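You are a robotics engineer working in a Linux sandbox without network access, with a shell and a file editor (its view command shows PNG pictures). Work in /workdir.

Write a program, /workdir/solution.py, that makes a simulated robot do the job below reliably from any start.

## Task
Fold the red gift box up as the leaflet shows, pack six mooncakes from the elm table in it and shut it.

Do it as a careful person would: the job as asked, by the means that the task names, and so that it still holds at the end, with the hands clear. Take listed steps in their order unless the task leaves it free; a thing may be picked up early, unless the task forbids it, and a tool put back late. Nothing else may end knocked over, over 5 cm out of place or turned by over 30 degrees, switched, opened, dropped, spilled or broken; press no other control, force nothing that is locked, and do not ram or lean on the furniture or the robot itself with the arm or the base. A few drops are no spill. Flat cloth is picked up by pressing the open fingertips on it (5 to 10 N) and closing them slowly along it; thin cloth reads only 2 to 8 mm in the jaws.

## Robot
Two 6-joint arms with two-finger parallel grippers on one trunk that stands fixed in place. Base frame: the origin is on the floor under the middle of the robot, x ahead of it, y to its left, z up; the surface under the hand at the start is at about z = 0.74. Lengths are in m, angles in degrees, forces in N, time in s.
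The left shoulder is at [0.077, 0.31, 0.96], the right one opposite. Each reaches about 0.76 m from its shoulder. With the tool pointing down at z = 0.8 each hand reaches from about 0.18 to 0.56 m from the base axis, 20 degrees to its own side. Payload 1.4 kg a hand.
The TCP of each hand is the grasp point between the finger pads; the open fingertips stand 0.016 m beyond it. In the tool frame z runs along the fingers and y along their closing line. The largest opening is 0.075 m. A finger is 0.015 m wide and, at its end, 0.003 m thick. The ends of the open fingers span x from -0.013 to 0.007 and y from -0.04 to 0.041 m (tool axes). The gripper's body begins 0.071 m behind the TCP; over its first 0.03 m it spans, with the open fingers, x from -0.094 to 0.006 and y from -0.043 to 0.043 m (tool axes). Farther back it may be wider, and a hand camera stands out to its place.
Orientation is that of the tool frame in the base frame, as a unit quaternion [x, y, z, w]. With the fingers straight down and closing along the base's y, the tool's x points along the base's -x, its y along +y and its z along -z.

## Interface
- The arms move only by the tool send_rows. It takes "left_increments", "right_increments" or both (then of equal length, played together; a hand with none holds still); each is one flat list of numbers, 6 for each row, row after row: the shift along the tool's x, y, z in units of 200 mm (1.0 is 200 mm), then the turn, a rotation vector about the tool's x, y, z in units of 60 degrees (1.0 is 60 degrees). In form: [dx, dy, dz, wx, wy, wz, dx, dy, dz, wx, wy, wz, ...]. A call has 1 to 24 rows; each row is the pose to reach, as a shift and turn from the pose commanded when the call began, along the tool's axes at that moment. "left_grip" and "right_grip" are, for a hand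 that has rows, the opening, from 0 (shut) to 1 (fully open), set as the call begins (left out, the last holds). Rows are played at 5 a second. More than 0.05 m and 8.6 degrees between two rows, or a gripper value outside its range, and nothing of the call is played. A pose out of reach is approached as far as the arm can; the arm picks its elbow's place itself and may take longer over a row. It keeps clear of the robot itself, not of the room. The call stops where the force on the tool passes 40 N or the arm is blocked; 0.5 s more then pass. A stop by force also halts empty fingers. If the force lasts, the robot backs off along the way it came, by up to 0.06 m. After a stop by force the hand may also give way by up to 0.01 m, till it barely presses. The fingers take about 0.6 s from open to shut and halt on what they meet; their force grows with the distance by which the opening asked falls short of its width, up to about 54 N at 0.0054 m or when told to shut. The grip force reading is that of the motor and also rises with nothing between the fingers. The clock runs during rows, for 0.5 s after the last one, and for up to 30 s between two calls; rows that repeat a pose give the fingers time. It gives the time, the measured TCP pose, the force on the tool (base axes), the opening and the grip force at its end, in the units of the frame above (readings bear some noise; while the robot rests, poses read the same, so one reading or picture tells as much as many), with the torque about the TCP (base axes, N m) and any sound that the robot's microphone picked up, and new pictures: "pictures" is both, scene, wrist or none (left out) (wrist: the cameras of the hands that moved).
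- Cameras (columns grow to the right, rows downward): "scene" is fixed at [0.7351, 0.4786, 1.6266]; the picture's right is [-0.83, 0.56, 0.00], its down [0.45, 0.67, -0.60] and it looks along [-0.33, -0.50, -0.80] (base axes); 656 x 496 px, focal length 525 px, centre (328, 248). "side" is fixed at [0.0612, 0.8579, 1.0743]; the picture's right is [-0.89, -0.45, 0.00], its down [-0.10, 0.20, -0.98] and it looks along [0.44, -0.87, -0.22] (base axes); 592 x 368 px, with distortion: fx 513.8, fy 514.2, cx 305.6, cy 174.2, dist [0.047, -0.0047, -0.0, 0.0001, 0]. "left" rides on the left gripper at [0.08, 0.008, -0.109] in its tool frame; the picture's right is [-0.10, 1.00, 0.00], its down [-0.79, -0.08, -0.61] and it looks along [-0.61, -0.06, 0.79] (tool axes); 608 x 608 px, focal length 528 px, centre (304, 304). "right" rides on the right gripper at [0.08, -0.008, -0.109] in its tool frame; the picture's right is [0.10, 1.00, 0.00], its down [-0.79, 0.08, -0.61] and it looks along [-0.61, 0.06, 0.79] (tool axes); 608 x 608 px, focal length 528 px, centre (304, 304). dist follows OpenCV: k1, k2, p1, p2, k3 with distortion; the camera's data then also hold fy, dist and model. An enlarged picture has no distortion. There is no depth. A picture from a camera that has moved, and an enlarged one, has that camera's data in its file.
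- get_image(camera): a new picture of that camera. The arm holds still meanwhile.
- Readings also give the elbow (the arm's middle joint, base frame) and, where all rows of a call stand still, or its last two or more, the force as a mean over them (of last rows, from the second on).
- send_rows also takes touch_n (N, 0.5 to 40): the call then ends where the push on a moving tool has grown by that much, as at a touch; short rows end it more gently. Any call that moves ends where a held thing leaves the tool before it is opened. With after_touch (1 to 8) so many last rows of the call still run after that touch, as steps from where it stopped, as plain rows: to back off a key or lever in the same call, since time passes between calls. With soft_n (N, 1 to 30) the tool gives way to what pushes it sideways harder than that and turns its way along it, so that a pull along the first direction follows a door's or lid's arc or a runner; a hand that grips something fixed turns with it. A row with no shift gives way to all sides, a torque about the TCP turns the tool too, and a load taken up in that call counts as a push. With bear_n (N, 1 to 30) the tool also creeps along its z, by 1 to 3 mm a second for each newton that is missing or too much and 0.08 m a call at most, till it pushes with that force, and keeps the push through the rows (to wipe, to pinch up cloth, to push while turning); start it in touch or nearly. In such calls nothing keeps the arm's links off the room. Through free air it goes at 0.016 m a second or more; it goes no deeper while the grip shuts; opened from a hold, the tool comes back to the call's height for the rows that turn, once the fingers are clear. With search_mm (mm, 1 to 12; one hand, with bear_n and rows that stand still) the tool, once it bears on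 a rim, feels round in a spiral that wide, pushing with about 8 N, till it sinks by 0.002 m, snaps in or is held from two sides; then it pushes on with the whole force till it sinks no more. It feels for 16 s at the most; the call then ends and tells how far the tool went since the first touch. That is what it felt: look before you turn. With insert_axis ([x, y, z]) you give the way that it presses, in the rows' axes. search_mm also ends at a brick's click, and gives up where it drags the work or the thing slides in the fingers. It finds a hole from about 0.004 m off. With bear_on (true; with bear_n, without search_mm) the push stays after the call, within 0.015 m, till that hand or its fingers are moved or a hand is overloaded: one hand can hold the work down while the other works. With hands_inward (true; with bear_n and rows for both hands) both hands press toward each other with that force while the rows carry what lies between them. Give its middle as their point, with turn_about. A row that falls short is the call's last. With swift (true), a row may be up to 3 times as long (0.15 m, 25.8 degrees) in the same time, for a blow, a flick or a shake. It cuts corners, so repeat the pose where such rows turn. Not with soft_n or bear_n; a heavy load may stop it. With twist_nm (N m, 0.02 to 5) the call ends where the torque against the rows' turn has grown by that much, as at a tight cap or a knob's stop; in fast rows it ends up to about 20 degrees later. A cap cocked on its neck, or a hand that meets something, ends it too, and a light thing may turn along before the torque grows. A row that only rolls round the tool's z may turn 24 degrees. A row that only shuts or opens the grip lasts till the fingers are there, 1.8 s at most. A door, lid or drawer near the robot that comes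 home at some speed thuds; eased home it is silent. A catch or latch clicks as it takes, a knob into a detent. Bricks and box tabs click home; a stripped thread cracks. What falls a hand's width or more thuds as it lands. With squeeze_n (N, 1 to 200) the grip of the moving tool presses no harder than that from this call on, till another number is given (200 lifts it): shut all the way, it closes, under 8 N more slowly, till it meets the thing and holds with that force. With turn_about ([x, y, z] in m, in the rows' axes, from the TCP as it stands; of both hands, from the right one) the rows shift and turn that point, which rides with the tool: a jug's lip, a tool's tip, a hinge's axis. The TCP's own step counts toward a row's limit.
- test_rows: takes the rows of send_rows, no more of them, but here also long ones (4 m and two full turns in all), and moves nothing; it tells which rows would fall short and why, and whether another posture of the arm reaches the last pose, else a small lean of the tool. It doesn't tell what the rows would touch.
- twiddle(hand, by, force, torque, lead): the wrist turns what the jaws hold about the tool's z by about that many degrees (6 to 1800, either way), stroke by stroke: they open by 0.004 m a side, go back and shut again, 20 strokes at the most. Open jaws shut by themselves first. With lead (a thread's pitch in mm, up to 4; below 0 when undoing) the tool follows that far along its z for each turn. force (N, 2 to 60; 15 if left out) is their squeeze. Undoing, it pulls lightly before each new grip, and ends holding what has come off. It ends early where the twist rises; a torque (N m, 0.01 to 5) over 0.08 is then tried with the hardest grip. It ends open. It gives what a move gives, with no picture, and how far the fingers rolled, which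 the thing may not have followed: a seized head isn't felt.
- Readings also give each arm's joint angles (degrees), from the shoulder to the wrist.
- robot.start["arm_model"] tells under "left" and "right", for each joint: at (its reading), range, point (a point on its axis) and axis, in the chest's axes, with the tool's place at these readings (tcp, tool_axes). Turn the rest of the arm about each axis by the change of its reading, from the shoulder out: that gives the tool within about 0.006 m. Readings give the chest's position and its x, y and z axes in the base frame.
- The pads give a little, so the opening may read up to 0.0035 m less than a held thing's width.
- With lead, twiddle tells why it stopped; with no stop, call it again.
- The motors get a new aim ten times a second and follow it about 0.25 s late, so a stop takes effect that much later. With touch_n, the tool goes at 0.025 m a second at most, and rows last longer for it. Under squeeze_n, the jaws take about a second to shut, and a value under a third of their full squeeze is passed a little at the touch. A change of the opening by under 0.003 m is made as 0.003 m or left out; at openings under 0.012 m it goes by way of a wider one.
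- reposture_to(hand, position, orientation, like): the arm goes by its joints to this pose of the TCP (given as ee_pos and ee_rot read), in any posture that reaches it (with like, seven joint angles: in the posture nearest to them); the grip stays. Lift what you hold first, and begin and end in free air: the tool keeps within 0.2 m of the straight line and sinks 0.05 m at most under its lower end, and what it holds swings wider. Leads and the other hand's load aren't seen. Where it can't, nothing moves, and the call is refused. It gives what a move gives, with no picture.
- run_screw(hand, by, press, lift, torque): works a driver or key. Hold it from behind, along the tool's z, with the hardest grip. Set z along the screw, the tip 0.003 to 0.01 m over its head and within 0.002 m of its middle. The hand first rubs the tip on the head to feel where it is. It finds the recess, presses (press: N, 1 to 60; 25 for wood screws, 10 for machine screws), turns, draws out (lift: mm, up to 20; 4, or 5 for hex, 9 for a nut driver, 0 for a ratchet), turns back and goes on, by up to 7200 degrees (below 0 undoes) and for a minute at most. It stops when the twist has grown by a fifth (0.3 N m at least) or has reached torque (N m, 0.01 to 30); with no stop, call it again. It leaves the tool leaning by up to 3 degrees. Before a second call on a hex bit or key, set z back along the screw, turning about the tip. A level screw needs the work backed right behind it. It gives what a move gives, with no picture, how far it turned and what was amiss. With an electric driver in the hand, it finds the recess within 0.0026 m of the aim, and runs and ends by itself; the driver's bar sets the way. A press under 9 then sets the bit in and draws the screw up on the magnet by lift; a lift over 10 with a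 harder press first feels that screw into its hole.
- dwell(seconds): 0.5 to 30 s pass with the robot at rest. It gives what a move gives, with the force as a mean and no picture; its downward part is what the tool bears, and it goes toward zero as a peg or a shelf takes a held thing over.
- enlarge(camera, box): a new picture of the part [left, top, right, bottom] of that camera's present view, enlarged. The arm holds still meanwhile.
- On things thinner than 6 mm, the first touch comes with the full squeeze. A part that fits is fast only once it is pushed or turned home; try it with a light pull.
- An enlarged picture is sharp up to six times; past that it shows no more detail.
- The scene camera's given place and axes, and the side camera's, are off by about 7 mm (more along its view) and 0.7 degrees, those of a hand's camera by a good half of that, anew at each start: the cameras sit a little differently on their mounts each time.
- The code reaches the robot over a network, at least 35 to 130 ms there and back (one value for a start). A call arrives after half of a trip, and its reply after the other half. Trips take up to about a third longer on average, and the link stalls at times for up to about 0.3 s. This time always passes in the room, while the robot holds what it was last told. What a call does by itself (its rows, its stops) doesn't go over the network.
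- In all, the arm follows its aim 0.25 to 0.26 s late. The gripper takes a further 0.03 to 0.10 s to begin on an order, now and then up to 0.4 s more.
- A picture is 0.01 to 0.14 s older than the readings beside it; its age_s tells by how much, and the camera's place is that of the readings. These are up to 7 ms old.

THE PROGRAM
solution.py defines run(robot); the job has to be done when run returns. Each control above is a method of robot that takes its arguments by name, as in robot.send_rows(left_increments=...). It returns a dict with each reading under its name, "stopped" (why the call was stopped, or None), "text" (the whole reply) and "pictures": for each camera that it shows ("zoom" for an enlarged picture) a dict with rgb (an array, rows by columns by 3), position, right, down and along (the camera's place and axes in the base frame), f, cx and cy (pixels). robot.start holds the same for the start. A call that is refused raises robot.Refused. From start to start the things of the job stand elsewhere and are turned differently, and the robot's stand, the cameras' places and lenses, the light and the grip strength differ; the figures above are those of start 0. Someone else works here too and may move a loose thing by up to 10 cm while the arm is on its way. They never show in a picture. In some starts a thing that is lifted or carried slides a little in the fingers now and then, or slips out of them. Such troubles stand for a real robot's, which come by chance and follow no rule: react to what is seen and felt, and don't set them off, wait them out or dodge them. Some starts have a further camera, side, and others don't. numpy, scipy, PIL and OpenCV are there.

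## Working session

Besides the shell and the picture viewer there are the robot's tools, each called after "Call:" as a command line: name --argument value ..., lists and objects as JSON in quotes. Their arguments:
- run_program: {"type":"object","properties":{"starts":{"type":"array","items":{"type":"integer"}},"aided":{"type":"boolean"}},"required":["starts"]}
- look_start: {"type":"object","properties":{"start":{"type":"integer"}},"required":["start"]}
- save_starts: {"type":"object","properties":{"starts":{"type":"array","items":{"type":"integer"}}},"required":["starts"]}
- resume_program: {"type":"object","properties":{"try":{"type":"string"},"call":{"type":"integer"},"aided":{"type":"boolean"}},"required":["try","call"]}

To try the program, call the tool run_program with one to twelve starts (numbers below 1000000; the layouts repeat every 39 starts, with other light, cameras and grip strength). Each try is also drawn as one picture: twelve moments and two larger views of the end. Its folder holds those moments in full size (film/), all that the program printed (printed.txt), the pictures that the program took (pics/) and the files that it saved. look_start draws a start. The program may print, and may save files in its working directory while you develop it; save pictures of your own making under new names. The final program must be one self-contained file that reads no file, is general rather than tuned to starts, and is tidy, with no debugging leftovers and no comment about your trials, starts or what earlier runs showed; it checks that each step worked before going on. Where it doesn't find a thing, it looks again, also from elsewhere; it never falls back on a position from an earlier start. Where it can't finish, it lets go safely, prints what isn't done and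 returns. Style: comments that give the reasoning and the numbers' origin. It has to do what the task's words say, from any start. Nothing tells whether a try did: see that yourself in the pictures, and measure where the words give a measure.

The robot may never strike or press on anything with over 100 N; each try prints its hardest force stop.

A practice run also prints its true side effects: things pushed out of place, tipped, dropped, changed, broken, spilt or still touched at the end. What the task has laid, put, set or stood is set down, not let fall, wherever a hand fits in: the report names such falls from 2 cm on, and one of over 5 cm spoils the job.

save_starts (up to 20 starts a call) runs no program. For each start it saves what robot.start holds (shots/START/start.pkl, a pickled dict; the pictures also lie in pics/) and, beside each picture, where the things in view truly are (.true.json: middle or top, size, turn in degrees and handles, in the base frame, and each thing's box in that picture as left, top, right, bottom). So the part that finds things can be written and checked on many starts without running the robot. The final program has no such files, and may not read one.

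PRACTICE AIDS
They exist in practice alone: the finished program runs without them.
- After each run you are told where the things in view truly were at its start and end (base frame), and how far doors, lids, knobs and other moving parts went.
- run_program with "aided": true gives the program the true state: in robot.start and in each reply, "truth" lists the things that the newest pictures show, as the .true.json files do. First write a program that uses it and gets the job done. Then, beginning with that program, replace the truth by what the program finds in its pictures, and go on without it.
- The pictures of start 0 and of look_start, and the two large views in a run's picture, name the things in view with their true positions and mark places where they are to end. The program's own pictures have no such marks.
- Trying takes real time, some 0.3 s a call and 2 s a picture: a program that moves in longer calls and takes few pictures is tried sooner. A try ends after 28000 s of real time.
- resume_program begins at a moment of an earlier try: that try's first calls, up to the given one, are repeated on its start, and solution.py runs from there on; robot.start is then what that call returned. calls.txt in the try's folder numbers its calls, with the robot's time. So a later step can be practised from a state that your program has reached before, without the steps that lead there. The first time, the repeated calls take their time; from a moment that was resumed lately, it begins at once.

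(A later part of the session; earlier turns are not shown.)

```bash
cd /workdir; sed -n 1,300p src/4*
```

```text
# ------------------------------------------------------------------------------------------------
# Pictures. Redness, log(R B / G^2), is about 0.8 on the card's faces in any light, and within 0.15
# of zero on wood, on grey things and on the card's cut edges. Warmth, log(R / B), is about 0.5 on
# wood, twice that on pastry, and about zero on the leaflet, the walls and the floor.

RED = 0.36
APEX = np.array([4.8, 2.0, 16.0]) * MM  # a shut finger's top as its camera sees it, in the tool frame
DIRECTIONS = 12


def sample(image, pixels):
    """An image's values at any array of pixels; zero outside it."""
    where = np.moveaxis(pixels, -1, 0)[::-1]
    return ndimage.map_coordinates(image, where, order=1, output=np.float32)


class View:
    """A picture with its pinhole model. Camera poses have x to the right, y down and z along."""

    def __init__(self, picture, hands, name):
        self.rgb, self.f = picture["rgb"], picture["f"]
        self.hands = [copy.copy(hand) for hand in hands.values()]
        self.hand = next((hand for hand in self.hands if hand.side == name), None)
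        # Pixel centres lie at whole numbers in the array, at halves in the camera's data.
        self.centre = np.array([picture["cx"], picture["cy"]]) - 0.5
        self.size = np.array(self.rgb.shape[1::-1])
        axes = np.column_stack([picture[key] for key in ("right", "down", "along")])
        self.given = pose(Rotation.from_matrix(axes).as_matrix(), picture["position"])
        self.mount = inverse(self.hand.read) @ self.given if self.hand else None
        r, g, b = np.log(cv2.GaussianBlur(self.rgb.astype(np.float32), (0, 0), 0.8) + 6).transpose(2, 0, 1)
        self.red, self.warm, self.bright = r + b - 2 * g, r - b, r
        self.free = np.ones(self.red.shape, np.uint8)

    def pixels(self, local):
        return self.f * local[..., :2] / np.maximum(local[..., 2:], 1e-3) + self.centre

    def project(self, camera, points):
        return self.pixels(apply(inverse(camera), points))

    def mask(self, camera, centres, radii):
        """Rule out the part of the picture that these balls cover."""
        local = apply(inverse(camera), centres)
        for (u, v), point, radius in zip(self.pixels(local), local, radii):
            if point[2] > max(radius, 0.5 * length(point)):
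                cv2.circle(self.free, (int(u), int(v)), int(self.f * radius * length(point) / point[2] ** 2), 0, -1)

    def edge_distances(self):
        """For each direction of passing from red to not red, how far away the nearest such edge is."""
        red = (self.red > RED).astype(np.uint8)
        red = cv2.morphologyEx(red, cv2.MORPH_OPEN, np.ones((2, 2), np.uint8), anchor=(0, 0))
        edge = (red > cv2.erode(red, np.ones((3, 3), np.uint8))) & (self.free > 0)
        dv, du = np.gradient(cv2.GaussianBlur(np.clip(self.red, 0, 2 * RED), (0, 0), 1.2))
        direction = np.arctan2(-dv[edge], -du[edge]) / (2 * np.pi) * DIRECTIONS
        maps = []
        for k in range(DIRECTIONS):
            others = np.ones_like(red)
            others[edge] = abs((direction - k + DIRECTIONS / 2) % DIRECTIONS - DIRECTIONS / 2) > 1
            maps.append(cv2.distanceTransform(others, cv2.DIST_L2, 3))
        return np.array(maps)

    def trace(self, points, tangents):
        """Pixels, outward normals, foreshortening and pixels a metre of edge points in the camera's frame."""
        pixels = self.pixels(points)
        scale = self.f / np.maximum(points[..., 2], 1e-3)
        way = (self.pixels(points + MM * tangents) - pixels) / (MM * scale[..., None])
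        inside = (abs(pixels - self.size / 2) < self.size / 2 - 4).all(-1) & (points[..., 2] > 0.05)
        pixels = np.where(inside[..., None], pixels, 0)
        u, v = np.moveaxis(np.rint(pixels).astype(int), -1, 0)
        return pixels, unit(way[..., ::-1] * [-1, 1]), length(way) * inside * self.free[v, u], scale

    def agreement(self, points, tangents, tolerance):
        """How well each edge point is borne out (0 to 1), and its weight."""
        pixels, normals, weight, scale = self.trace(points, tangents)
        u, v = np.moveaxis(np.rint(pixels).astype(int), -1, 0)
        k = np.rint(np.arctan2(normals[..., 1], normals[..., 0]) / (2 * np.pi) * DIRECTIONS).astype(int)
        miss = (self.edge_distances[k % DIRECTIONS, v, u] / (tolerance * scale + 1)) ** 2
        return np.maximum(1 - miss, 0), weight


def finger_apex(brightness, guess):
    """The pixel of a dark fingertip's top near a guess; None where it isn't clear."""
    u, v = np.rint(guess).astype(int)
    left, top = u - 60, v - 70
    patch = cv2.resize(brightness[top:v + 70, left:u + 60], None, fx=4, fy=4)
    dark, bright = np.percentile(patch[-80:], 8), np.percentile(patch[:80], 25)
    if bright < 1.3 * dark + 8:
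        return None
    finger = cv2.morphologyEx((patch < (dark + bright) / 2).astype(np.uint8), cv2.MORPH_OPEN, np.ones((13, 13)))
    _, labels, stats, _ = cv2.connectedComponentsWithStats(finger)
    rows, columns = np.nonzero(labels == 1 + stats[1:, cv2.CC_STAT_AREA].argmax())
    first = rows.min()
    cap = (rows >= first + 16) & (rows < first + 32)
    if first == 0 or not 24 < cap.sum() / 16 < 80:
        return None
    # The cap's area gives its top more finely than its first row does.
    height = np.count_nonzero(rows < first + 24) / (cap.sum() / 16)
    return np.array([left + (columns[cap].mean() + 0.5) / 4 - 0.5, top + (first + 24 - height) / 4 - 0.5])


def card_edges(eye, motions, pick):
    """Where an eye sees red end, for one or more shapes of the carton (its panels' motions).

    That is the rim of a face that looks at the eye, where the cut edge shows beside it or where no
    card lies behind. Gives points on the blank, in space, their tangents, and which of them show.
    """
    eyes = apply(inverse(motions), eye)
    own, out = motions[..., RIM_PANEL[pick], :, :], RIM_OUT[pick]
    sight = unit(eyes[..., RIM_PANEL[pick], :] - RIM_AT[pick])
    face = np.sign(sight[..., 2:])
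    flat = RIM_AT[pick] + face * CARD / 2 * Z
    points, tangents = apply(own, flat), rotate(own, face * cross(Z, out))
    past = points + 2.5 * MM * unit(cross(tangents, eye - points))
    rays = (spread(inverse(motions), past[..., None, :, :]) - eyes[..., None, :]).astype(np.float32)
    share = (CARD / 2 - eyes[..., None, 2]).astype(np.float32) / (rays[..., 2] + 1e-9)
    hit = (beside(eyes[..., None, :].astype(np.float32) + share[..., None] * rays) < 0.5 * MM) & (share > 0)
    hit &= np.arange(len(NAMES))[:, None] != RIM_PANEL[pick]
    striped = RIM_CUT[pick] & ((sight * out).sum(-1) > 0.45)
    hidden = (hit & (share < 1)).any(-2) | (abs(sight[..., 2]) < 0.1)
    return flat, points, tangents, ~hidden & (striped | ~hit.any(-2))


def hunt(score, guess, middle, span, count):
    """The best point of a range, by evenly spread tries that close in on the best finds."""
    pattern = 2 * (np.outer(np.arange(count), [0.6180340, 0.4142136, 0.7320508][:len(guess)]) % 1) - 1
    best = np.array([middle], float)
    for share, tolerance, tries in ((1, 0.012, count), (0.2, 0.006, count // 2), (0.06, 0.003, count // 3)):
        points = np.vstack([guess, best, np.resize(best, (tries, len(guess))) + share * pattern[:tries] * span])
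        best = points[np.argsort(-score(points, tolerance))[:6]]
    return best[0]


class Belief:
    """One Gaussian over the arms' errors, the cameras' mounts, the box's pose and its creases (in radians)."""

    # Creases that are sought together, and the angles that they can have.
    GROUPS = ([{("side", s): (-5, 110)} for s in (NEAR, FAR)]
              + [{(ear, s): (-35, 115)} for ear in ("front ear", "back ear") for s in (NEAR, FAR)]
              + [{"front": (-5, 95), "rim": (-5, 100), "inner": (-10, 115)}, {"back": (-5, 95), "lid": (-15, 100)}]
              + [{("wing", s): (-20, 115)} for s in (NEAR, FAR)] + [{"flap": (-20, 115)}])

    def __init__(self):
        # The task gives the cameras' errors; a joint's zero, sag and play add up to its 2 to 6 degrees.
        spreads = {"scene": [0.008, 0.008, 0.015, 0.012, 0.012, 0.012],
                   "box": [0.1, 0.1, 0.0003, 0.002, 0.002, 0.5], "folds": [0.004] * len(CREASES)}
        for side in SIDES:
            spreads[side, "zero"] = np.radians([1.0, 0.7, 0.7, 2.5, 2.5, 3.5])
            spreads[side, "sag"] = np.radians([0, 0.04, 0.05, 0.15, 0.15, 0])
            spreads[side, "play"] = np.radians([0.15, 0.2, 0.15, 0.2, 0.25, 0.25])
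            spreads[side, "base"] = [0.005, 0.005, 0.002, 0.004, 0.006, 0]
            spreads[side, "mount"] = [0.004, 0.004, 0.008, 0.007, 0.007, 0.007]
        ends = np.cumsum([len(v) for v in spreads.values()])
        self.part = {key: np.arange(end - len(v), end) for (key, v), end in zip(spreads.items(), ends)}
        self.spread = np.concatenate(list(spreads.values())) + 1e-7
        self.x, self.P = np.zeros(ends[-1]), np.diag(self.spread ** 2)
        self["box"] = [0.45, 0, TABLE, 0, 0, np.pi]
        for side in SIDES:
            self[side, "sag"] = np.radians([0, 0.04, 0.05, 0.12, 0.1, 0])

    def __getitem__(self, key):
        return self.x[self.part[key]]

    def __setitem__(self, key, value):
        self.x[self.part[key]] = value

    def renew(self, key, value):
        """Forget all about these unknowns but that they are near a value."""
        index = self.part[key]
        self.x[index] = value
        self.P[index, :] = self.P[:, index] = 0
        self.P[index, index] = self.spread[index] ** 2

    def loosen(self, way, angle):
        """The box may have moved by so much, and its creases by so many degrees."""
        index = np.r_[self.part["box"][[0, 1, 5]], self.part["folds"]]
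        self.P[index, index] += np.square([way, way, way / 0.15] + [np.radians(angle)] * len(CREASES))

    @property
    def box(self):
        x, y, z, pitch, roll, yaw = self["box"]
        return nudge(np.array([x, y, z, pitch, roll, 0])) @ pose(turn(Z, np.degrees(yaw)))

    @box.setter
    def box(self, B):
        self["box"] = [*B[:2, 3], TABLE, 0, 0, np.radians(yaw_of(B))]

    @property
    def folds(self):
        return dict(zip(CREASES, np.degrees(self["folds"])))

    def expect(self, folds):
        self["folds"] = np.radians(list({**self.folds, **folds}.values()))

    def motions(self):
        return self.box @ fold(np.degrees(self["folds"]))

    def joint_errors(self, hand, q):
        """True minus read joint angles."""
        side = hand.side
        return np.degrees(self[side, "zero"] + self[side, "play"] + self[side, "sag"] * hand.chain.weight_torques(q))

    def camera(self, view):
        """A picture's true camera pose, and as twists (v, w) how each unknown moves it."""
        twists = np.zeros((len(self.x), 6))
        if view.hand:
            side, chain, q = view.hand.side, view.hand.chain, view.hand.q
            key = side, "mount"
            T, p, a = chain.forward(q + self.joint_errors(view.hand, q))
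            T = nudge(self[side, "base"]) @ T @ view.mount @ nudge(self[key])
            twists[self.part[side, "base"]] = np.eye(6)
            for name, gain in (("zero", 1), ("play", 1), ("sag", chain.weight_torques(q)[:, None])):
                twists[self.part[side, name]] = gain * np.hstack([cross(p, a), a])
        else:
            key, T = "scene", view.given @ nudge(self["scene"])
        axes = T[:3, :3].T
        twists[self.part[key]] = np.block([[axes, 0 * axes], [cross(T[:3, 3], axes), axes]])
        return T, twists

    def admit(self, view):
        """Mask the arms out of a new picture. A hand's camera has moved, so its play is new."""
        if view.hand:
            self.renew((view.hand.side, "play"), 0)
        camera = self.camera(view)[0]
        for hand in view.hands:
            centres = body_centres(hand.chain, hand.q + self.joint_errors(hand, hand.q), hand.width)
            centres = apply(nudge(self[hand.side, "base"]), centres)
            if hand is view.hand:
                count = 2 * len(FINGER)
                view.mask(camera, centres[:count], RADII[:count] + 4 * MM)
                view.free[int(view.project(view.mount, [0.012, 0, -0.045])[1]):] = 0  # the palm
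            else:
                view.mask(camera, centres, RADII + 14 * MM)
        return view

    def solve(self, measure, prior, rounds):
        """Gauss-Newton from the present mean; measure() gives weighted residuals and slopes."""
        scale = np.outer(self.spread, self.spread)
        information = np.linalg.inv(self.P / scale)
        for _ in range(rounds):
            r, J = measure()
            J = J * self.spread
            H = information + J.T @ J
            self.x = self.x - self.spread * np.linalg.solve(H, J.T @ r + information @ ((self.x - prior) / self.spread))
        return np.linalg.inv(H) * scale

    def see_fingertips(self, views):
        """Tie a hand's camera to its open fingers, which stand out in the mean of several pictures."""
        view, brightness = views[0], np.mean([np.exp(view.bright) for view in views], 0)
        key = view.hand.side, "mount"
        tips = np.array([APEX * [1, s, 1] + s * view.hand.width / 2 * Y for s in (1, -1)])
        found = [finger_apex(brightness, p) for p in view.project(view.mount, tips)]
        if found[0] is None or found[1] is None:
            return False

        def residuals(six):
            return (view.project(view.mount @ nudge(six), tips) - found).ravel() / 0.6

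        def measure():
            r, J = residuals(self[key]), np.zeros((4, len(self.x)))
            J[:, self.part[key]] = np.transpose([residuals(self[key] + 1e-6 * e) - r for e in np.eye(6)]) / 1e-6
            return r, J

        prior = self.x.copy()
        P = self.solve(measure, prior, 3)
        fits = abs(residuals(self[key])).max() < 2.5
        self.x, self.P = (self.x, P) if fits else (prior, self.P)
        return fits

    def slopes(self, view, flat, panels, normals):
        """Pixels of points of the blank, and how each unknown moves them along image normals."""
        camera, twists = self.camera(view)
        motions = self.motions()
        points = apply(motions[panels], flat)
        local = apply(inverse(camera), points)
        pull = np.hstack([normals, -(normals * local[:, :2]).sum(1, keepdims=True) / local[:, 2:]])
        pull = (pull * view.f / local[:, 2:]) @ camera[:3, :3].T
        wrench = np.hstack([pull, cross(points, pull)])
        J = -wrench @ twists.T
        J[:, self.part["box"]] = np.hstack([pull, cross(points - self.box[:3, 3], pull)])
        axes = rotate(motions[1:], [PANELS[name][2] for name in CREASES])
        pivots = apply(motions[1:], [PANELS[name][1] for name in CREASES])
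        J[:, self.part["folds"]] = wrench @ np.hstack([cross(pivots, axes), axes]).T * CARRIES[:, panels].T
        return view.pixels(local), J

    def refine(self, views, reaches=(0.005, 0.003, 0.002), first=None):
        """Fit all unknowns to the edges nearest to the expected ones (as if the box stood at `first`)."""
        prior = self.x.copy()
        for reach in reaches:
            motions = self.motions() if first is None else first @ inverse(self.box) @ self.motions()
            first, matches = None, []
            for view in views:
                camera = self.camera(view)[0]
                flat, points, tangents, shown = card_edges(camera[:3, 3], motions, slice(None))
                pixels, normals, weight, scale = view.trace(apply(inverse(camera), points), tangents @ camera[:3, :3])
                use = np.flatnonzero(shown & (weight > 0.3))
                steps = np.outer(reach * scale[use] + 1, np.linspace(-1, 1, 25))
                line = pixels[use, None] + steps[..., None] * normals[use, None]
                over, free = sample(view.red, line) - RED, sample(view.free, line) > 0.99
```

```bash
cd /workdir; sed -n 301,530p src/4*
```

```text
                a, b = over[:, :-1], over[:, 1:]
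                offsets = steps[:, :-1] + np.diff(steps) * a / np.maximum(a - b, 1e-6)
                offsets = np.where((a > 0) & (b <= 0) & free[:, :-1] & free[:, 1:], offsets, np.inf)
                offset = offsets[np.arange(len(use)), abs(offsets).argmin(1)]
                use, offset = use[np.isfinite(offset)], offset[np.isfinite(offset)]
                matches.append((view, flat[use], RIM_PANEL[use], normals[use],
                                pixels[use] + offset[:, None] * normals[use], scale[use]))

            def measure():
                rows = []
                for view, flat, panels, normals, found, scale in matches:
                    pixels, J = self.slopes(view, flat, panels, normals)
                    r = ((pixels - found) * normals).sum(1)
                    # Neighbouring points err alike, so each counts for little; far-off ones for less.
                    noise = (1 + 0.4 * reach * scale) * np.sqrt(1 + (r / (0.3 + 0.3 * reach * scale)) ** 2)
                    rows.append(np.column_stack([r, J]) / noise[:, None])
                rows = np.vstack(rows)
                return rows[:, 0], rows[:, 1:]

            P = self.solve(measure, prior, 3)
        self.P = P

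    def support(self, views, tolerance=0.003):
        """For each panel, the number of its edge points that are seen and that should be."""
        seen, due = np.zeros((2, len(NAMES)))
        for view in views:
            camera = self.camera(view)[0]
            _, points, tangents, shown = card_edges(camera[:3, 3], self.motions(), slice(None))
            value, weight = view.agreement(apply(inverse(camera), points), tangents @ camera[:3, :3], tolerance)
            seen += np.bincount(RIM_PANEL, shown * weight * value, len(NAMES))
            due += np.bincount(RIM_PANEL, shown * weight, len(NAMES))
        return seen, due

    def seek_box(self, views, way, angle, count):
        """The best pose for the box as it is folded, up to so far from the expected one."""
        sets = []
        for view in views:
            camera = self.camera(view)[0]
            _, points, tangents, shown = card_edges(camera[:3, 3], self.motions(), slice(None, None, 2))
            sets.append((view, inverse(camera), apply(inverse(self.box), points[shown]), tangents[shown] @ self.box[:3, :3]))
        guess = np.array([*self.box[:2, 3], yaw_of(self.box)])

        def score(tries, tolerance):
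            total = -0.02 * length((tries - guess) / [0.001, 0.001, 0.4]) * (way < 0.05)
            for (view, back, points, tangents), part in itertools.product(sets, range(0, len(tries), 1000)):
                T = back @ on_table(*tries[part:part + 1000].T)
                value, weight = view.agreement(spread(T, points), tangents @ T[:, :3, :3].swapaxes(1, 2),
                                               tolerance * np.clip(way / 0.06, 0.7, 1.7))
                total[part:part + 1000] += ((value - 0.25) * weight).sum(1)
            return total

        return on_table(*hunt(score, guess, guess, [way, way, angle], count))

    def discover(self, views):
        """Find the flat blank, in whichever picture shows it best and however it is turned."""
        finds = []
        for view, yaw in itertools.product(views, (180, 240, 120, 0, 60, 300)):
            self.box = on_table(0.45, 0.0, yaw)
            self.box = self.seek_box([view], 0.2, 32, 3000)
            seen, due = (n.sum() for n in self.support([view], 0.006))
            finds.append((seen / (due + 40), self.box))
            if finds[-1][0] > 0.7:
                break
        share, self.box = max(finds, key=lambda find: find[0])
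        return share

    def seek_folds(self, views, group):
        """The best angles for a group of creases; it takes some evidence to leave the expected ones."""
        which = [CREASES.index(name) for name in group]
        pick = np.flatnonzero(CARRIES[which].any(0)[RIM_PANEL])[::2 if len(which) > 1 else 1]
        angles, cameras = np.degrees(self["folds"]), [self.camera(view)[0] for view in views]

        def score(tries, tolerance):
            shapes = np.tile(angles, (len(tries), 1))
            shapes[:, which] = tries
            motions, total = self.box @ fold(shapes), -np.minimum(length(tries - angles[which]), 30) / 15
            for view, camera in zip(views, cameras):
                _, points, tangents, shown = card_edges(camera[:3, 3], motions, pick)
                value, weight = view.agreement(apply(inverse(camera), points), tangents @ camera[:3, :3],
                                               tolerance * (0.5 if len(which) == 1 else 1))
                total += ((value - 0.4) * weight * shown).sum(1)
            return total

        limits = np.array(list(group.values()))
        best = hunt(score, angles[which], limits.mean(1), np.ptp(limits, axis=1) / 2, 40 if len(which) == 1 else 300)
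        self.expect(dict(zip(group, best)))

    def follow(self, views):
        """Find the box and its creases again; gives the share of its edges that the pictures bear out."""
        best = None
        expected = self.x.copy(), self.P.copy()
        for way, angle, count in ((0.02, 8, 600), (0.13, 40, 8000)):
            self.x, self.P = (a.copy() for a in expected)
            self.box = self.seek_box(views, way, angle, count)
            for _ in range(2):
                for group in self.GROUPS:
                    seen, due = (n[[NAMES.index(name) for name in group]] for n in self.support(views))
                    if np.any(seen < 0.75 * due - 1) or due.sum() < 8:
                        self.seek_folds(views, group)
                before = self.x.copy()
                self.P = expected[1].copy()
                self.loosen(0.02, 6)
                self.refine(views)
                if abs(self.x - before)[self.part["box"][:2]].max() < 0.002:
                    break
            seen, due = self.support(views)
            share = seen.sum() / (due.sum() + 10)
            if best is None or share > best[0]:
                best = share, self.x, self.P
            if share > 0.55:
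                break
        share, self.x, self.P = best
        return share

    def adjust(self, view, way):
        """Learn from one picture whose camera may be off by so much; gives edge points seen and due."""
        before = self.x.copy(), self.P.copy()
        self.refine([view], (0.008, 0.004, 0.003, 0.002), self.seek_box([view], way, way * 200, int(way * 50000)))
        seen, due = (n.sum() for n in self.support([view]))
        if seen < 0.62 * due:
            self.x, self.P = before
        return seen, due


# ------------------------------------------------------------------------------------------------
# The table from above: pictures are laid onto a level grid of cells.

CELL = 2 * MM
CELLS = np.stack(np.meshgrid(np.arange(0.1, 0.8, CELL), np.arange(-0.64, 0.52, CELL), indexing="ij"), -1)


def from_above(belief, view, height):
    """For each cell at a height: whether the picture shows it, its warmth over the wood's, and its redness."""
    pixels = view.project(belief.camera(view)[0], np.dstack([CELLS, np.full(CELLS.shape[:2], height)]))
    pixels = np.clip(pixels, -9, 9999).astype(np.float32)
    free, warm, red = (cv2.remap(image, pixels, None, cv2.INTER_LINEAR) for image in (view.free, view.warm, view.red))
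    wood = view.warm[(view.red < 0.05) & (view.warm > 0.25) & (view.free > 0)]
    return free > 0, warm - (np.median(wood) if len(wood) > 500 else 0.55), red


def disc_mean(image, radius):
    reach = np.arange(-int(radius / CELL), int(radius / CELL) + 1) * CELL
    disc = (np.hypot(*np.meshgrid(reach, reach)) <= radius).astype(np.float32)
    return cv2.filter2D(image.astype(np.float32), -1, disc / disc.sum())


def find_cakes(free, warm, red):
    """Round patches of a cake's size that are warmer than the wood and whose warmth varies with the pattern."""
    pastry = free & (warm > 0.17) & (red < RED)
    inner, outer = disc_mean(pastry, 22 * MM), disc_mean(pastry, 44 * MM)
    mottled = disc_mean(abs(warm - cv2.GaussianBlur(warm, (0, 0), 3)) * pastry, 22 * MM)
    likeness = cv2.GaussianBlur(inner - 0.5 * outer, (0, 0), 1)
    peaks = ((likeness == ndimage.maximum_filter(likeness, 17)) & (inner > 0.72) & (inner - outer > 0.25)
             & (mottled > 0.045) & (disc_mean(free, 28 * MM) > 0.95))
    cakes, points = [], CELLS[pastry]
    for cake in CELLS[peaks]:
        # Seen aslant a cake is an oblong, whose middle is the cake's at half its height.
        for _ in range(3):
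            cake = points[length(points - cake) < 32 * MM].mean(0)
        if all(length(cake - other) > 35 * MM for other in cakes):
            cakes.append(cake)
    return cakes


def cell_of(point):
    return tuple(np.clip(np.rint((point[:2] - CELLS[0, 0]) / CELL).astype(int), 0, np.array(CELLS.shape[:2]) - 1))


def in_tray(point):
    return abs(point[0]) < 95 * MM and abs(point[1]) < 72 * MM


class Room:
    """The table's near edge, its right end (a wall stands there), the leaflet, and the cakes.

    Loose cakes are kept in the base frame and packed ones in the box frame, by the middles of their tops.
    """

    NARROWEST = -0.43  # the right arm's foot needs so much room, so the wall is no nearer

    def __init__(self):
        self.edge, self.end, self.leaflet = 0.15, self.NARROWEST, np.array([[1.0, 0, TABLE]])
        self.loose, self.packed = [], []

    def all_cakes(self, box):
        return np.reshape(self.loose + [apply(box, cake) for cake in self.packed], (-1, 3))

    def margin(self, centres):
        """For each pose of an arm, its margin from the wall with its sill and from the leaflet."""
        centres, radii = centres[:, COARSE], RADII[COARSE]
        wall = centres[..., 1] - self.end - 0.015 * (centres[..., 2] > 0.95)
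        leaflet = cdist(centres.reshape(-1, 3), self.leaflet).min(1).reshape(wall.shape) - 0.005
        return (np.minimum(wall, leaflet) - radii).min(1) / 0.02

    def survey(self, belief, views):
        """Nothing makes a cell look like the table but the table, so one picture's word is enough."""
        seen = table = np.zeros(CELLS.shape[:2], bool)
        for view in views:
            free, warm, _ = from_above(belief, view, TABLE)
            seen, table = seen | free, table | (free & (warm > -0.25))
        (x, y), (box_x, box_y) = np.moveaxis(CELLS, -1, 0), belief.box[:2, 3]

        def border(values, where, start):
            """Coming from a start on the table, the last value at which the table shows."""
            lines = np.unique(values[where & (values <= start)])[::-2]
            shown = np.array([table[line].sum() > 0.5 * seen[line].sum() > 5
                              for line in (where & (values == value) for value in lines)])
            return lines[ndimage.binary_opening(shown, np.ones(6))].min(initial=start)

        self.edge = border(x, abs(y - box_y) < 0.25, box_x)
        self.end = min(border(y, abs(x - self.edge - 0.15) < 0.12, box_y), self.NARROWEST)
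        standing = disc_mean(seen & ~table & (x > self.edge + 0.25) & (y > self.end + 0.04), 14 * MM) > 0.9
        standing = disc_mean(standing, 12 * MM) > 0.001
        # The leaflet leans back from its foot, and rises by less than 1.5 in 1.
        depth = np.cumsum(standing, 0) * CELL
        face = np.dstack([CELLS, TABLE + 1.5 * depth])[::5, ::7][(standing & (depth < 0.13))[::5, ::7]]
        self.leaflet = face if len(face) else self.leaflet

    def notice(self, belief, view):
        """Cakes in a picture replace those known near them; those where it shows bare wood are gone."""
        free, warm, red = from_above(belief, view, TABLE + CAKE_HEIGHT / 2)
        bare = disc_mean(free & (abs(warm) < 0.17) & (red < RED / 2), 22 * MM) > 0.9
        found = [np.append(cake, TABLE + CAKE_HEIGHT) for cake in find_cakes(free, warm, red)]
        found = [cake for cake in found if cake[0] > self.edge + 0.015 and self.end < cake[1] < 0.42
                 and not in_tray(apply(inverse(belief.box), cake))]
        self.loose = found + [cake for cake in self.loose if not bare[cell_of(cake)]
                              and all(length(cake - new) > 40 * MM for new in found)]
        return found
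```

```bash
cd /workdir; sed -n 1,290p src/5*
```

```text
# ------------------------------------------------------------------------------------------------
# Moving the arms. Their joints are springs, so a push is asked for by commanding the joints beyond
# where they are to be. A pace is the most that a row may shift, turn, and change a joint.

QUICK, STEADY, SLOW, CREEP = (0.043, 7.6, 20), (0.02, 6.5, 12), (0.011, 5, 4), (0.006, 3, 3)
MOST_ROWS = 24
FULL_SQUEEZE = 200
# The room that a ball should have: the farther from the fingertips, the more an error of angle tells.
NEED = np.r_[np.interp(length(HAND[:, :3]), [0.01, 0.1], [0.002, 0.012]), np.full(len(ARM_RADII), 0.015)]
IS_FINGER, IS_END = (np.pad(flags, (0, len(ARM_RADII))) for flags in (JAW_OF != 0, FINGER_END))
ARMS_APART = 0.1  # with this much between them, the robot's own check never halts the arms
ALL = slice(None)


def other(side):
    return SIDES[side == "left"]


class Key:
    """A pose of the fingertips in the box frame.

    With it go the opening, a push (at a point of the tip frame), the carton's shape meanwhile (its
    changed creases and the floor's motion), and the panels that the fingers may touch.
    """

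    def __init__(self, T, width=0.0, force=NONE, at=NONE, folds=(), touch=(), floor=np.eye(4)):
        self.T, self.width, self.force, self.at = T, width, np.asarray(force, float), at
        self.folds, self.touch, self.floor = dict(folds), touch, floor

    def but(self, by=NONE, back=0.0, **changes):
        """This key shifted, drawn back along the fingers, or otherwise changed."""
        return Key(**{**vars(self), "T": shift(by) @ self.T @ shift(-back * Z), **changes})

    def slack(self, by=NONE, back=0.0, **changes):
        return self.but(by, back, force=NONE, **changes)


class Batch:
    """Keys side by side as arrays."""

    def __init__(self, keys, folds):
        self.T, self.width, self.force, self.at, self.floor = (
            np.array([getattr(key, name) for key in keys]) for name in ("T", "width", "force", "at", "floor"))
        self.angles = np.array([list({**folds, **key.folds}.values()) for key in keys])
        self.touch = np.array([[name in key.touch for name in NAMES] for key in keys])

    def from_carton(self, centres, which, balls=ALL):
        """For these keys, the least margin of balls (in the box frame) from the panels and the table."""
        margins = []
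        for part in np.array_split(np.arange(len(which)), len(which) // 100 + 1):
            index, at = which[part], centres[part]
            touch = self.touch[index, :, None]
            gaps = from_panels(self.floor[index, None] @ fold(self.angles[index]), at)
            gaps[touch & IS_FINGER[balls] | touch.any(1, keepdims=True) & IS_END[balls]] = 1
            gaps = np.minimum(gaps.min(1), np.where(IS_END[balls], 1, at[..., 2]))
            margins.append(((gaps - RADII[balls]) / NEED[balls]).min(1))
        return np.concatenate(margins)


class Hand:
    """An arm's latest readings, the pose that it has been told, and the joint angles meant by that."""

    def __init__(self, side, chain, start):
        self.side, self.chain = side, chain
        self.sign = np.sign(chain.point[0, 1])
        self.update(start)
        self.anchor()

    def update(self, reply):
        position, quaternion, self.width = (reply[f"{self.side}_{name}"] for name in ("ee_pos", "ee_rot", "width"))
        self.read = pose(Rotation.from_quat(quaternion).as_matrix(), position)
        q = self.chain.joints(self.read)
        self.q = q if np.isfinite(q).all() else np.array(reply[f"{self.side}_joint angles"])[Chain.USED]

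    def anchor(self):
        """Rows are relative, so taking the reading in free air for the command cancels sag and friction."""
        self.command = self.aim = self.q

    def rows(self, path):
        steps = inverse(self.chain.forward(self.command)[0]) @ self.chain.forward(path)[0]
        return np.hstack([steps[:, :3, 3] / 0.2, rotvec(steps) / np.radians(60)]).ravel().tolist()

    def rows_needed(self, a, b, pace):
        T = self.chain.forward(np.linspace(a, b, 9))[0]
        steps = inverse(T[:-1]) @ T[1:]
        sizes = 8 * length(steps[:, :3, 3]).max(), 8 * np.degrees(length(rotvec(steps))).max(), abs(b - a).max()
        return max(1, int(np.ceil(max(np.divide(sizes, pace)))))

    def spare(self, q):
        """The margin to the joints' stops; a stretched elbow and a straight wrist are avoided too."""
        spare = np.minimum(q - self.chain.range[:, 0], self.chain.range[:, 1] - q)
        return np.nan_to_num(((spare - [3, 3, 12, 3, 8, 3]) / [12, 12, 25, 12, 12, 12]).min(-1), nan=-9)


class Cell:
    """The robot, and all that it knows of the things before it."""

    def __init__(self, robot):
        self.robot, start = robot, robot.start
        chest = pose(np.transpose(start["chest axes"]), start["chest position"])
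        self.hands = {side: Hand(side, Chain(start["arm_model"][side], chest), start) for side in SIDES}
        self.belief, self.room = Belief(), Room()
        views = {name: View(start["pictures"][name], self.hands, name) for name in ("scene", *SIDES)}
        self.mounts = {side: views[side].mount for side in SIDES}
        self.scene = views["scene"]
        self.belief.discover([self.belief.admit(view) for view in views.values()])
        self.clicks, self.tried = 0, collections.Counter()

    def call(self, name, **arguments):
        try:
            reply = getattr(self.robot, name)(**arguments)
        except self.robot.Refused as refusal:
            raise Trouble(f"the robot refused a call: {refusal}") from refusal
        for side, hand in self.hands.items():
            if f"{side}_ee_pos" in reply:
                hand.update(reply)
        self.clicks += str(reply.get("heard")).count("click")
        return reply

    def wait(self, seconds):
        self.call("dwell", seconds=seconds)

    # -- Between the box frame and the joints

    def tip(self, side):
        """Where the fingertips truly are, in the box frame."""
        hand, belief = self.hands[side], self.belief
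        T = hand.chain.forward(hand.q + belief.joint_errors(hand, hand.q))[0]
        return inverse(belief.box) @ nudge(belief[side, "base"]) @ T @ TIP

    def centres(self, side, q, width):
        """The true centres of an arm's balls at joint readings."""
        hand = self.hands[side]
        centres = body_centres(hand.chain, q + self.belief.joint_errors(hand, q), width)
        return apply(nudge(self.belief[side, "base"]), centres)

    def joints(self, side, batch, box, which=ALL):
        """The joint readings at keys, and the commands that also give their pushes."""
        hand = self.hands[side]
        W = inverse(nudge(self.belief[side, "base"])) @ box @ batch.T[which]
        q = hand.chain.joints(W @ inverse(TIP))
        _, points, axes = hand.chain.forward(q)
        levers = cross(axes, apply(W, batch.at[which])[:, None] - points)
        q = q - self.belief.joint_errors(hand, q)
        return q, q + np.degrees((levers * rotate(box, batch.force[which])[:, None]).sum(-1) / STIFFNESS)

    def commands(self, side, keys):
        return self.joints(side, Batch(keys, self.belief.folds), self.belief.box)[1]

    def clearance(self, side, batch, which, box, q, command, cakes):
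        """The least margin from all things at each of these keys, and the balls that the robot checks."""
        centres = self.centres(side, q, batch.width[which])
        aimed = body_centres(self.hands[side].chain, command, batch.width[which])
        margins = [batch.from_carton(apply(inverse(box), centres), which),
                   ((from_trunk(aimed[:, :-4]) - RADII[:-4] - 0.006) / 0.02).min(1),
                   (length(aimed[:, len(HAND) - 1, None] - aimed[:, -3:]).min(1) - 0.08) / 0.03,  # camera to upper arm
                   ((from_cakes(centres, cakes) - RADII) / (NEED + 0.002)).min(1),
                   self.room.margin(centres)]
        return np.min(margins, 0), aimed

    # -- Rows

    def path(self, ends, pace):
        """Joint angles row by row, for one hand or both, through the same number of ends each."""
        paths = {side: [self.hands[side].command] for side in ends}
        for stage in zip(*ends.values()):
            count = max(self.hands[side].rows_needed(paths[side][-1], q, pace) for side, q in zip(ends, stage))
            for side, q in zip(ends, stage):
                paths[side] += list(np.linspace(paths[side][-1], q, count + 1)[1:])
        return {side: np.array(path[1:]) for side, path in paths.items()}

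    def send(self, paths, options):
        """One call of rows. Gives the number of rows that are done."""
        rows = {f"{side}_increments": self.hands[side].rows(path) for side, path in paths.items()}
        reply = self.call("send_rows", **rows, **options)
        short = " ".join(text for name, text in reply.items() if "out of reach" in name)
        by = re.search(r"take that pose.*short by ([\d.]+) m and ([\d.]+) deg", short)
        if by and float(by[1]) < 0.005 and float(by[2]) < 5:
            short = ""
        row = re.search(r"row (\d+)", reply["stopped"] or short)
        done = int(row[1]) - 1 if row else min(map(len, paths.values()))
        for side, path in paths.items() if done else ():
            self.hands[side].command = self.hands[side].aim = path[done - 1]
        if reply["stopped"]:
            # Any stop takes the push out of both hands.
            for hand in self.hands.values():
                hand.command = hand.q
        if short or reply["stopped"] and "left the tool" not in reply["stopped"]:
            raise Trouble(short or reply["stopped"])
        return done

    def play(self, paths, grips, holding=False, **options):
        """Play joint paths. Jaws that only slide off the card stop a call too; then it is taken up again."""
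        options.update({f"{side}_grip": min(width / JAWS, 1.0) for side, width in grips.items()})
        for _ in range(12):
            count = min(map(len, paths.values()))
            done = self.send({side: path[:MOST_ROWS] for side, path in paths.items()}, options)
            if done == count:
                return
            paths = {side: path[done:] for side, path in paths.items()}
            if done < MOST_ROWS:
                if holding:
                    raise Trouble("what was held has left the jaws")
                pushing = {side: [hand.aim] * (count - done) for side, hand in self.hands.items()
                           if abs(hand.aim - hand.command).max() > 1}
                paths = self.path({**pushing, **paths}, QUICK)
        raise Trouble("a move was stopped again and again")

    def both(self, keys, pace=SLOW, hold=0, grips=(), **options):
        """Lead hands through keys, as many for each, and stay for some rows at the last."""
        ends = {side: self.commands(side, keys[side]) for side in keys}
        if not all(np.isfinite(q).all() for q in ends.values()):
            raise Trouble("a pose is out of reach")
        paths = {side: np.vstack([path] + [path[-1]] * hold) for side, path in self.path(ends, pace).items()}
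        self.play(paths, dict(grips), **options)

    def do(self, side, *keys, pace=STEADY, grip=None, **options):
        self.both({side: keys}, pace, grips={} if grip is None else {side: grip}, **options)

    def land(self, side, key):
        """Set the fingertips down before they push, or they would swing aside in the air."""
        self.do(side, key.slack(0.005 * Z), key.slack(-0.007 * Z), key, pace=SLOW)

    def pinch(self, side, key, thickness=CARD, squeeze=FULL_SQUEEZE):
        self.do(side, key, pace=CREEP, grip=0, squeeze_n=squeeze, hold=3 if squeeze == FULL_SQUEEZE else 8)
        self.check_grip(side, thickness)

    def check_grip(self, side, thickness=CARD):
        """The pads give, so a held thing reads somewhat thinner than it is."""
        if not max(0.3 * thickness, thickness - 0.009) < self.hands[side].width < thickness + 0.005:
            raise Trouble(f"the {side} jaws don't hold what they should")

    def let_go(self, side, key, width=0.026):
        self.do(side, key.slack(), grip=width, squeeze_n=FULL_SQUEEZE, hold=2)
        self.do(side, key.slack(back=0.05))

    # -- Through free air

    def route(self, side, key):
        """Rows to a key: straight by the joints where that is clear, else over the top or by the lookout."""
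        hand, here, rival = self.hands[side], self.tip(side), self.hands[other(side)]
        width, box = max(hand.width, key.width), self.belief.box
        there = body_centres(rival.chain, np.array([rival.q, rival.command]), rival.width)
        best = -np.inf, None
        for cost, height, aside in sorted((h + 0.15 * a, h, a) for h in (0, 0.08, 0.13, 0.19, 0.25) for a in (0, 1)):
            if best[0] > 0.8 - cost - 0.01:
                break
            stops = [Key(T).but(Z * (height - T[2, 3])) if height > T[2, 3] else None for T in (here, key.T)]
            stops = [stop for stop in (stops[0], aside and self.lookouts(side)[0], stops[1], key) if stop]
            ends = self.commands(side, stops)
            if not np.isfinite(ends[-1]).all():
                raise Trouble("a pose is out of reach")
            ends = {side: np.vstack([ends[:-1][hand.spare(ends[:-1]) > -0.2], ends[-1]])}
            probes = self.path(ends, (0.02, 10, 20))[side]
            probes = probes[1:-2] if len(probes) > 3 else probes[-1:]
            margins, aimed = self.clearance(side, Batch([Key(key.T, width)], self.belief.folds), np.zeros(len(probes), int),
                                            box, probes, probes, self.room.all_cakes(box))
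            score = min(margins.min(), (between(aimed, there) - 0.03) / 0.06, 0.8) - cost
            if score > best[0]:
                best = score, ends
        return self.path(best[1], QUICK)[side]

    def travel(self, keys):
        """Bring hands to keys in free air: together where they keep apart, else in the given order."""
        keys = {side: key for side, key in keys.items() if abs(self.hands[side].width - key.width) > 0.004
                or not abs(self.commands(side, [key]) - self.hands[side].command).max() < 1.5}
        paths = {side: self.route(side, key) for side, key in keys.items()}
        if not paths:
            return
        count = max(map(len, paths.values())) + 1
        paths = {side: np.pad(path, ((0, count - len(path)), (0, 0)), "edge") for side, path in paths.items()}
        if len(paths) == 2:
            gaps = list(map(between, *(body_centres(self.hands[side].chain, paths[side], JAWS) for side in SIDES)))
            if min(gaps) < min(ARMS_APART, gaps[0], gaps[-1]) - 0.005:
                for side, key in keys.items():
                    self.travel({side: key})
                return
        self.play(paths, {side: key.width for side, key in keys.items()}, squeeze_n=FULL_SQUEEZE)
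        for side in keys:
            self.hands[side].anchor()

    def back_off(self):
        """After any trouble: take the push away, open the jaws, and draw the fingers out the way they point."""
        for hand in self.hands.values():
            hand.aim = hand.command
        for side in sorted(SIDES, key=lambda side: -self.tip(side)[2, 3]):
            here = Key(self.tip(side))
            if here.T[2, 3] > 0.2:
```

```bash
cd /workdir; sed -n 291,500p src/5*
```

```text
                continue
            with contextlib.suppress(Trouble):
                self.do(side, here, grip=max(self.hands[side].width + 0.008, 0.024), squeeze_n=FULL_SQUEEZE, hold=2)
            for away in (here.but(back=0.06), here.but(0.06 * Z)):
                with contextlib.suppress(Trouble):
                    self.do(side, away)
                    self.hands[side].anchor()
                    break

    # -- Looking

    def picture(self, camera):
        return View(self.call("get_image", camera=camera)["pictures"][camera], self.hands, camera)

    def close_up(self):
        """The scene camera's view of the carton and a hand's breadth around it."""
        camera = self.belief.camera(self.scene)[0]
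        pixels = self.scene.project(camera, apply(self.belief.motions()[RIM_PANEL], RIM_AT))
        margin = 0.06 * self.scene.f / length(camera[:3, 3] - self.belief.box[:3, 3])
        box = np.r_[np.maximum(pixels.min(0) - margin, 0), np.minimum(pixels.max(0) + margin, self.scene.size)]
        if min(box[2:] - box[:2]) < 60:
            return self.picture("scene")
        return View(self.call("enlarge", camera="scene", box=box.tolist())["pictures"]["zoom"], self.hands, "scene")

    def gaze(self, side, position, roll=0):
        """The key with the fingertips at a place, and the box in the part of the picture that they leave free."""
        mount, box = inverse(TIP) @ self.mounts[side], self.belief.box
        own, eye = aim(rotate(mount, [0, -0.33, 1]), rotate(mount, Y)), position
        for _ in range(3):
            T = pose(aim(apply(box, 0.04 * Y) - eye, Z) @ turn(Z, roll) @ own.T, position)
            eye = apply(T, mount[:3, 3])
        return Key(inverse(box) @ T, JAWS)

    def roomiest(self, side, keys, bonus=None):
        """Keys in free air, best first; those that touch something are left out."""
        batch, box = Batch(keys, self.belief.folds), self.belief.box
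        q = self.joints(side, batch, box)[0]
        spare = self.hands[side].spare(q)
        which = np.flatnonzero(spare > 0)
        if not len(which):
            return []
        margins, centres = self.clearance(side, batch, which, box, q[which], q[which], self.room.all_cakes(box))
        margins = np.minimum(np.minimum(margins / 2, spare[which]), 1)
        return [keys[which[k]] for k in np.argsort(-margins - (bonus(centres) if bonus else 0), kind="stable")
                if margins[k] > 0.2]

    def lookouts(self, side):
        """Places by the arm's own shoulder from which it sees the box without hiding it from the scene camera."""
        box, sign = self.belief.box, self.hands[side].sign
        keys = [self.gaze(side, np.array([x, sign * y, z]))
                for z, x, y in grid((0.98, 1.05), (0.26, 0.32), (0.25, 0.33, 0.18))]
        eye = self.scene.given[:3, 3]
        sights = unit(apply(box, grid((-0.12, 0.12), (-0.14, 0, 0.14, 0.26), [0.02])) - eye)

        def unhidden(centres):
            offsets = length(cross(sights[:, None, None], centres[:, COARSE] - eye))
            return (offsets > RADII[COARSE] + 0.015).all(-1).mean(0)

        return self.roomiest(side, keys, unhidden) or keys

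    def look(self):
        """Stand back and find the box and its creases, from other places too if need be."""
        for attempt in range(4):
            lookouts = {side: self.lookouts(side) for side in sorted(SIDES, key=lambda side: -self.tip(side)[2, 3])}
            self.travel({side: keys[attempt * 3 % len(keys)] for side, keys in lookouts.items()})
            views = [self.picture("scene") if attempt else self.close_up()] + [self.picture(side) for side in SIDES]
            trial = copy.deepcopy(self.belief)
            if trial.follow([trial.admit(view) for view in views]) > 0.5 - 0.05 * attempt:
                self.belief = trial
                for view in views:
                    self.room.notice(self.belief, view)
                return
        raise Trouble("the box can't be found")

    def glance(self, side):
        """From close by, correct the hand's place against the box, and notice if someone has moved it."""
        view = self.belief.admit(self.picture(side))
        self.belief.loosen(0.002, 1.5)
        seen, due = self.belief.adjust(view, 0.012)
        if seen < 0.35 * due - 4:
            raise Trouble("the box isn't where it was")
        return view

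    def calibrate(self):
        """Look at the flat blank from differently turned wrists, which shows each joint's true zero."""
        for _ in range(3):
            self.travel({side: self.lookouts(side)[0] for side in SIDES})
            self.belief = belief = Belief()
            views = [belief.admit(self.picture(name)) for name in ("scene", *SIDES)]
            if belief.discover(views) < 0.35:
                continue
            belief.adjust(views[0], 0.04)
            for side in SIDES:
                box, sign = belief.box, self.hands[side].sign
                for azimuth, tilt, roll in ((-80, 35, 0), (-5, 35, -35), (-40, 55, 40)):
                    keys = [self.gaze(side, box[:3, 3] - distance * heading(sign * (azimuth + a), tilt + t), sign * (roll + r))
                            for distance, a, t, r in grid((0.23, 0.29), (0, -20, 20), (0, -12, 12), (0, -25, 25))]
                    for key in self.roomiest(side, keys)[:1]:
                        self.travel({side: key})
                        views.append(self.picture(side))
                self.travel({side: self.lookouts(side)[0]})
            # The pictures only fit together if nobody has moved the blank meanwhile.
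            views.append(belief.admit(self.picture("scene")))
            before, after = (np.divide(*np.sum(belief.support([view]), 1) + [0, 1]) for view in (views[0], views[-1]))
            if after < 0.7 * before:
                continue
            for side in SIDES:
                own = [view for view in views if view.hand and view.hand.side == side]
                belief.see_fingertips(own)
                for view in own:
                    belief.adjust(belief.admit(view), 0.05)
            self.room.survey(belief, views)
            for view in views[:3]:
                self.room.notice(belief, view)
            return
        raise Trouble("the flat box can't be found")


# ------------------------------------------------------------------------------------------------
# Choosing how to do a step. A task spans a grid of ways; each way is a list of keys, and its score
# is its least margin from joint stops and from things (1 is ample, 0 touches) less a cost.

Way = collections.namedtuple("Way", "score side how swept")


class Task:
    sides, grid = SIDES, []
    helper = None  # what the other hand does meanwhile
    shared = ALL   # the keys during which it does so

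    def __init__(self, cell):
        self.cell, self.name = cell, type(self).__name__

    @property
    def folds(self):
        return self.cell.belief.folds

    def keys(self, *how):
        raise NotImplementedError

    def cost(self, *how):
        return 0.0

    def obstacles(self, box):
        return self.cell.room.all_cakes(box)

    def drafts(self):
        """What holds wherever the box stands: the ways' keys, their costs, and how the hand fits the carton."""
        hows = list(itertools.product(*self.grid))
        batch = Batch([key for how in hows for key in self.keys(*how)], self.folds)
        balls, index = COARSE[COARSE < len(HAND)], np.arange(len(batch.T))
        fit = batch.from_carton(hand_centres(batch.T, batch.width)[:, balls], index, balls)
        return (hows, batch, index.reshape(len(hows), -1), fit.reshape(len(hows), -1).min(1),
                np.array([self.cost(*how) for how in hows]))

    def ways(self, box, side, count):
        """The best few ways for a hand; one that has failed before counts for less."""
        cell, hand, (hows, batch, index, fit, costs) = self.cell, self.cell.hands[side], self.drafts
        q, command = cell.joints(side, batch, box)
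        # The arm counts as blocked when a joint lags by 22 degrees; a fingertip can't land beside the table.
        landing = np.where(batch.T[:, 2, 3] < 0.008, apply(box, batch.T[:, :3, 3])[:, 0] - cell.room.edge, 1)
        reach = np.nanmin([hand.spare(q), hand.spare(command), (20.5 - abs(command - q).max(1)) / 4,
                           (landing - batch.width / 4) / 0.015], 0)
        margins = np.minimum(reach[index].min(1), fit)
        costs = costs + [0.25 * cell.tried[self.name, side, how] for how in hows]
        best = [k for k in np.argsort(costs - np.minimum(margins, 1) - 0.02 * np.minimum(margins, 3))[:count]
                if margins[k] > -1]
        if not best:
            return []
        which = index[best].ravel()
        clear, aimed = cell.clearance(side, batch, which, box, q[which], command[which], self.obstacles(box))
        margins = np.minimum(margins[best], clear.reshape(len(best), -1).min(1))
        scores = np.minimum(margins, 1) + 0.02 * np.minimum(margins, 3) - costs[best]
        swept = np.concatenate([aimed, body_centres(hand.chain, q[which], batch.width[which])], 1)
        swept = swept.reshape(len(best), -1, 2, len(RADII), 3)
        return [Way(scores[k], side, hows[best[k]], swept[k]) for k in np.argsort(-scores)]

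    def plan(self, box, count=40):
        """The best score with the box at a pose, the way that has it, and the helper's way."""
        best = -9, None, None
        for side in self.sides:
            ways = [way for way in self.ways(box, side, count) if way.score > best[0]]
            if ways and not self.helper:
                best = ways[0].score, ways[0], None
            elif ways:
                for way, aid in itertools.product(ways[:8], self.helper.ways(box, other(side), count)):
                    if min(way.score, aid.score) > best[0]:
                        gap = between(way.swept[self.shared], aid.swept[self.helper.shared])
                        score = min(way.score, aid.score, (gap - 0.03) / (ARMS_APART - 0.03))
                        best = max(best, (score, way, aid), key=lambda plan: plan[0])
        return best

    def approach(self, way, aid):
        """Bring the hands to their first keys, let the helper take hold, and give the keys as now seen."""
        cell, firsts = self.cell, {aid.side: self.helper.keys(*aid.how)[0]} if aid else {}
        cell.travel({**firsts, way.side: self.keys(*way.how)[0]})
        if aid:
            cell.glance(aid.side)
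            self.helper.take_hold(aid)
        cell.glance(way.side)
        return self.keys(*way.how)

    def blame(self, way, aid):
        for task, its in ((self, way), (self.helper, aid)):
            if its:
                self.cell.tried[task.name, its.side, its.how] += 1
```

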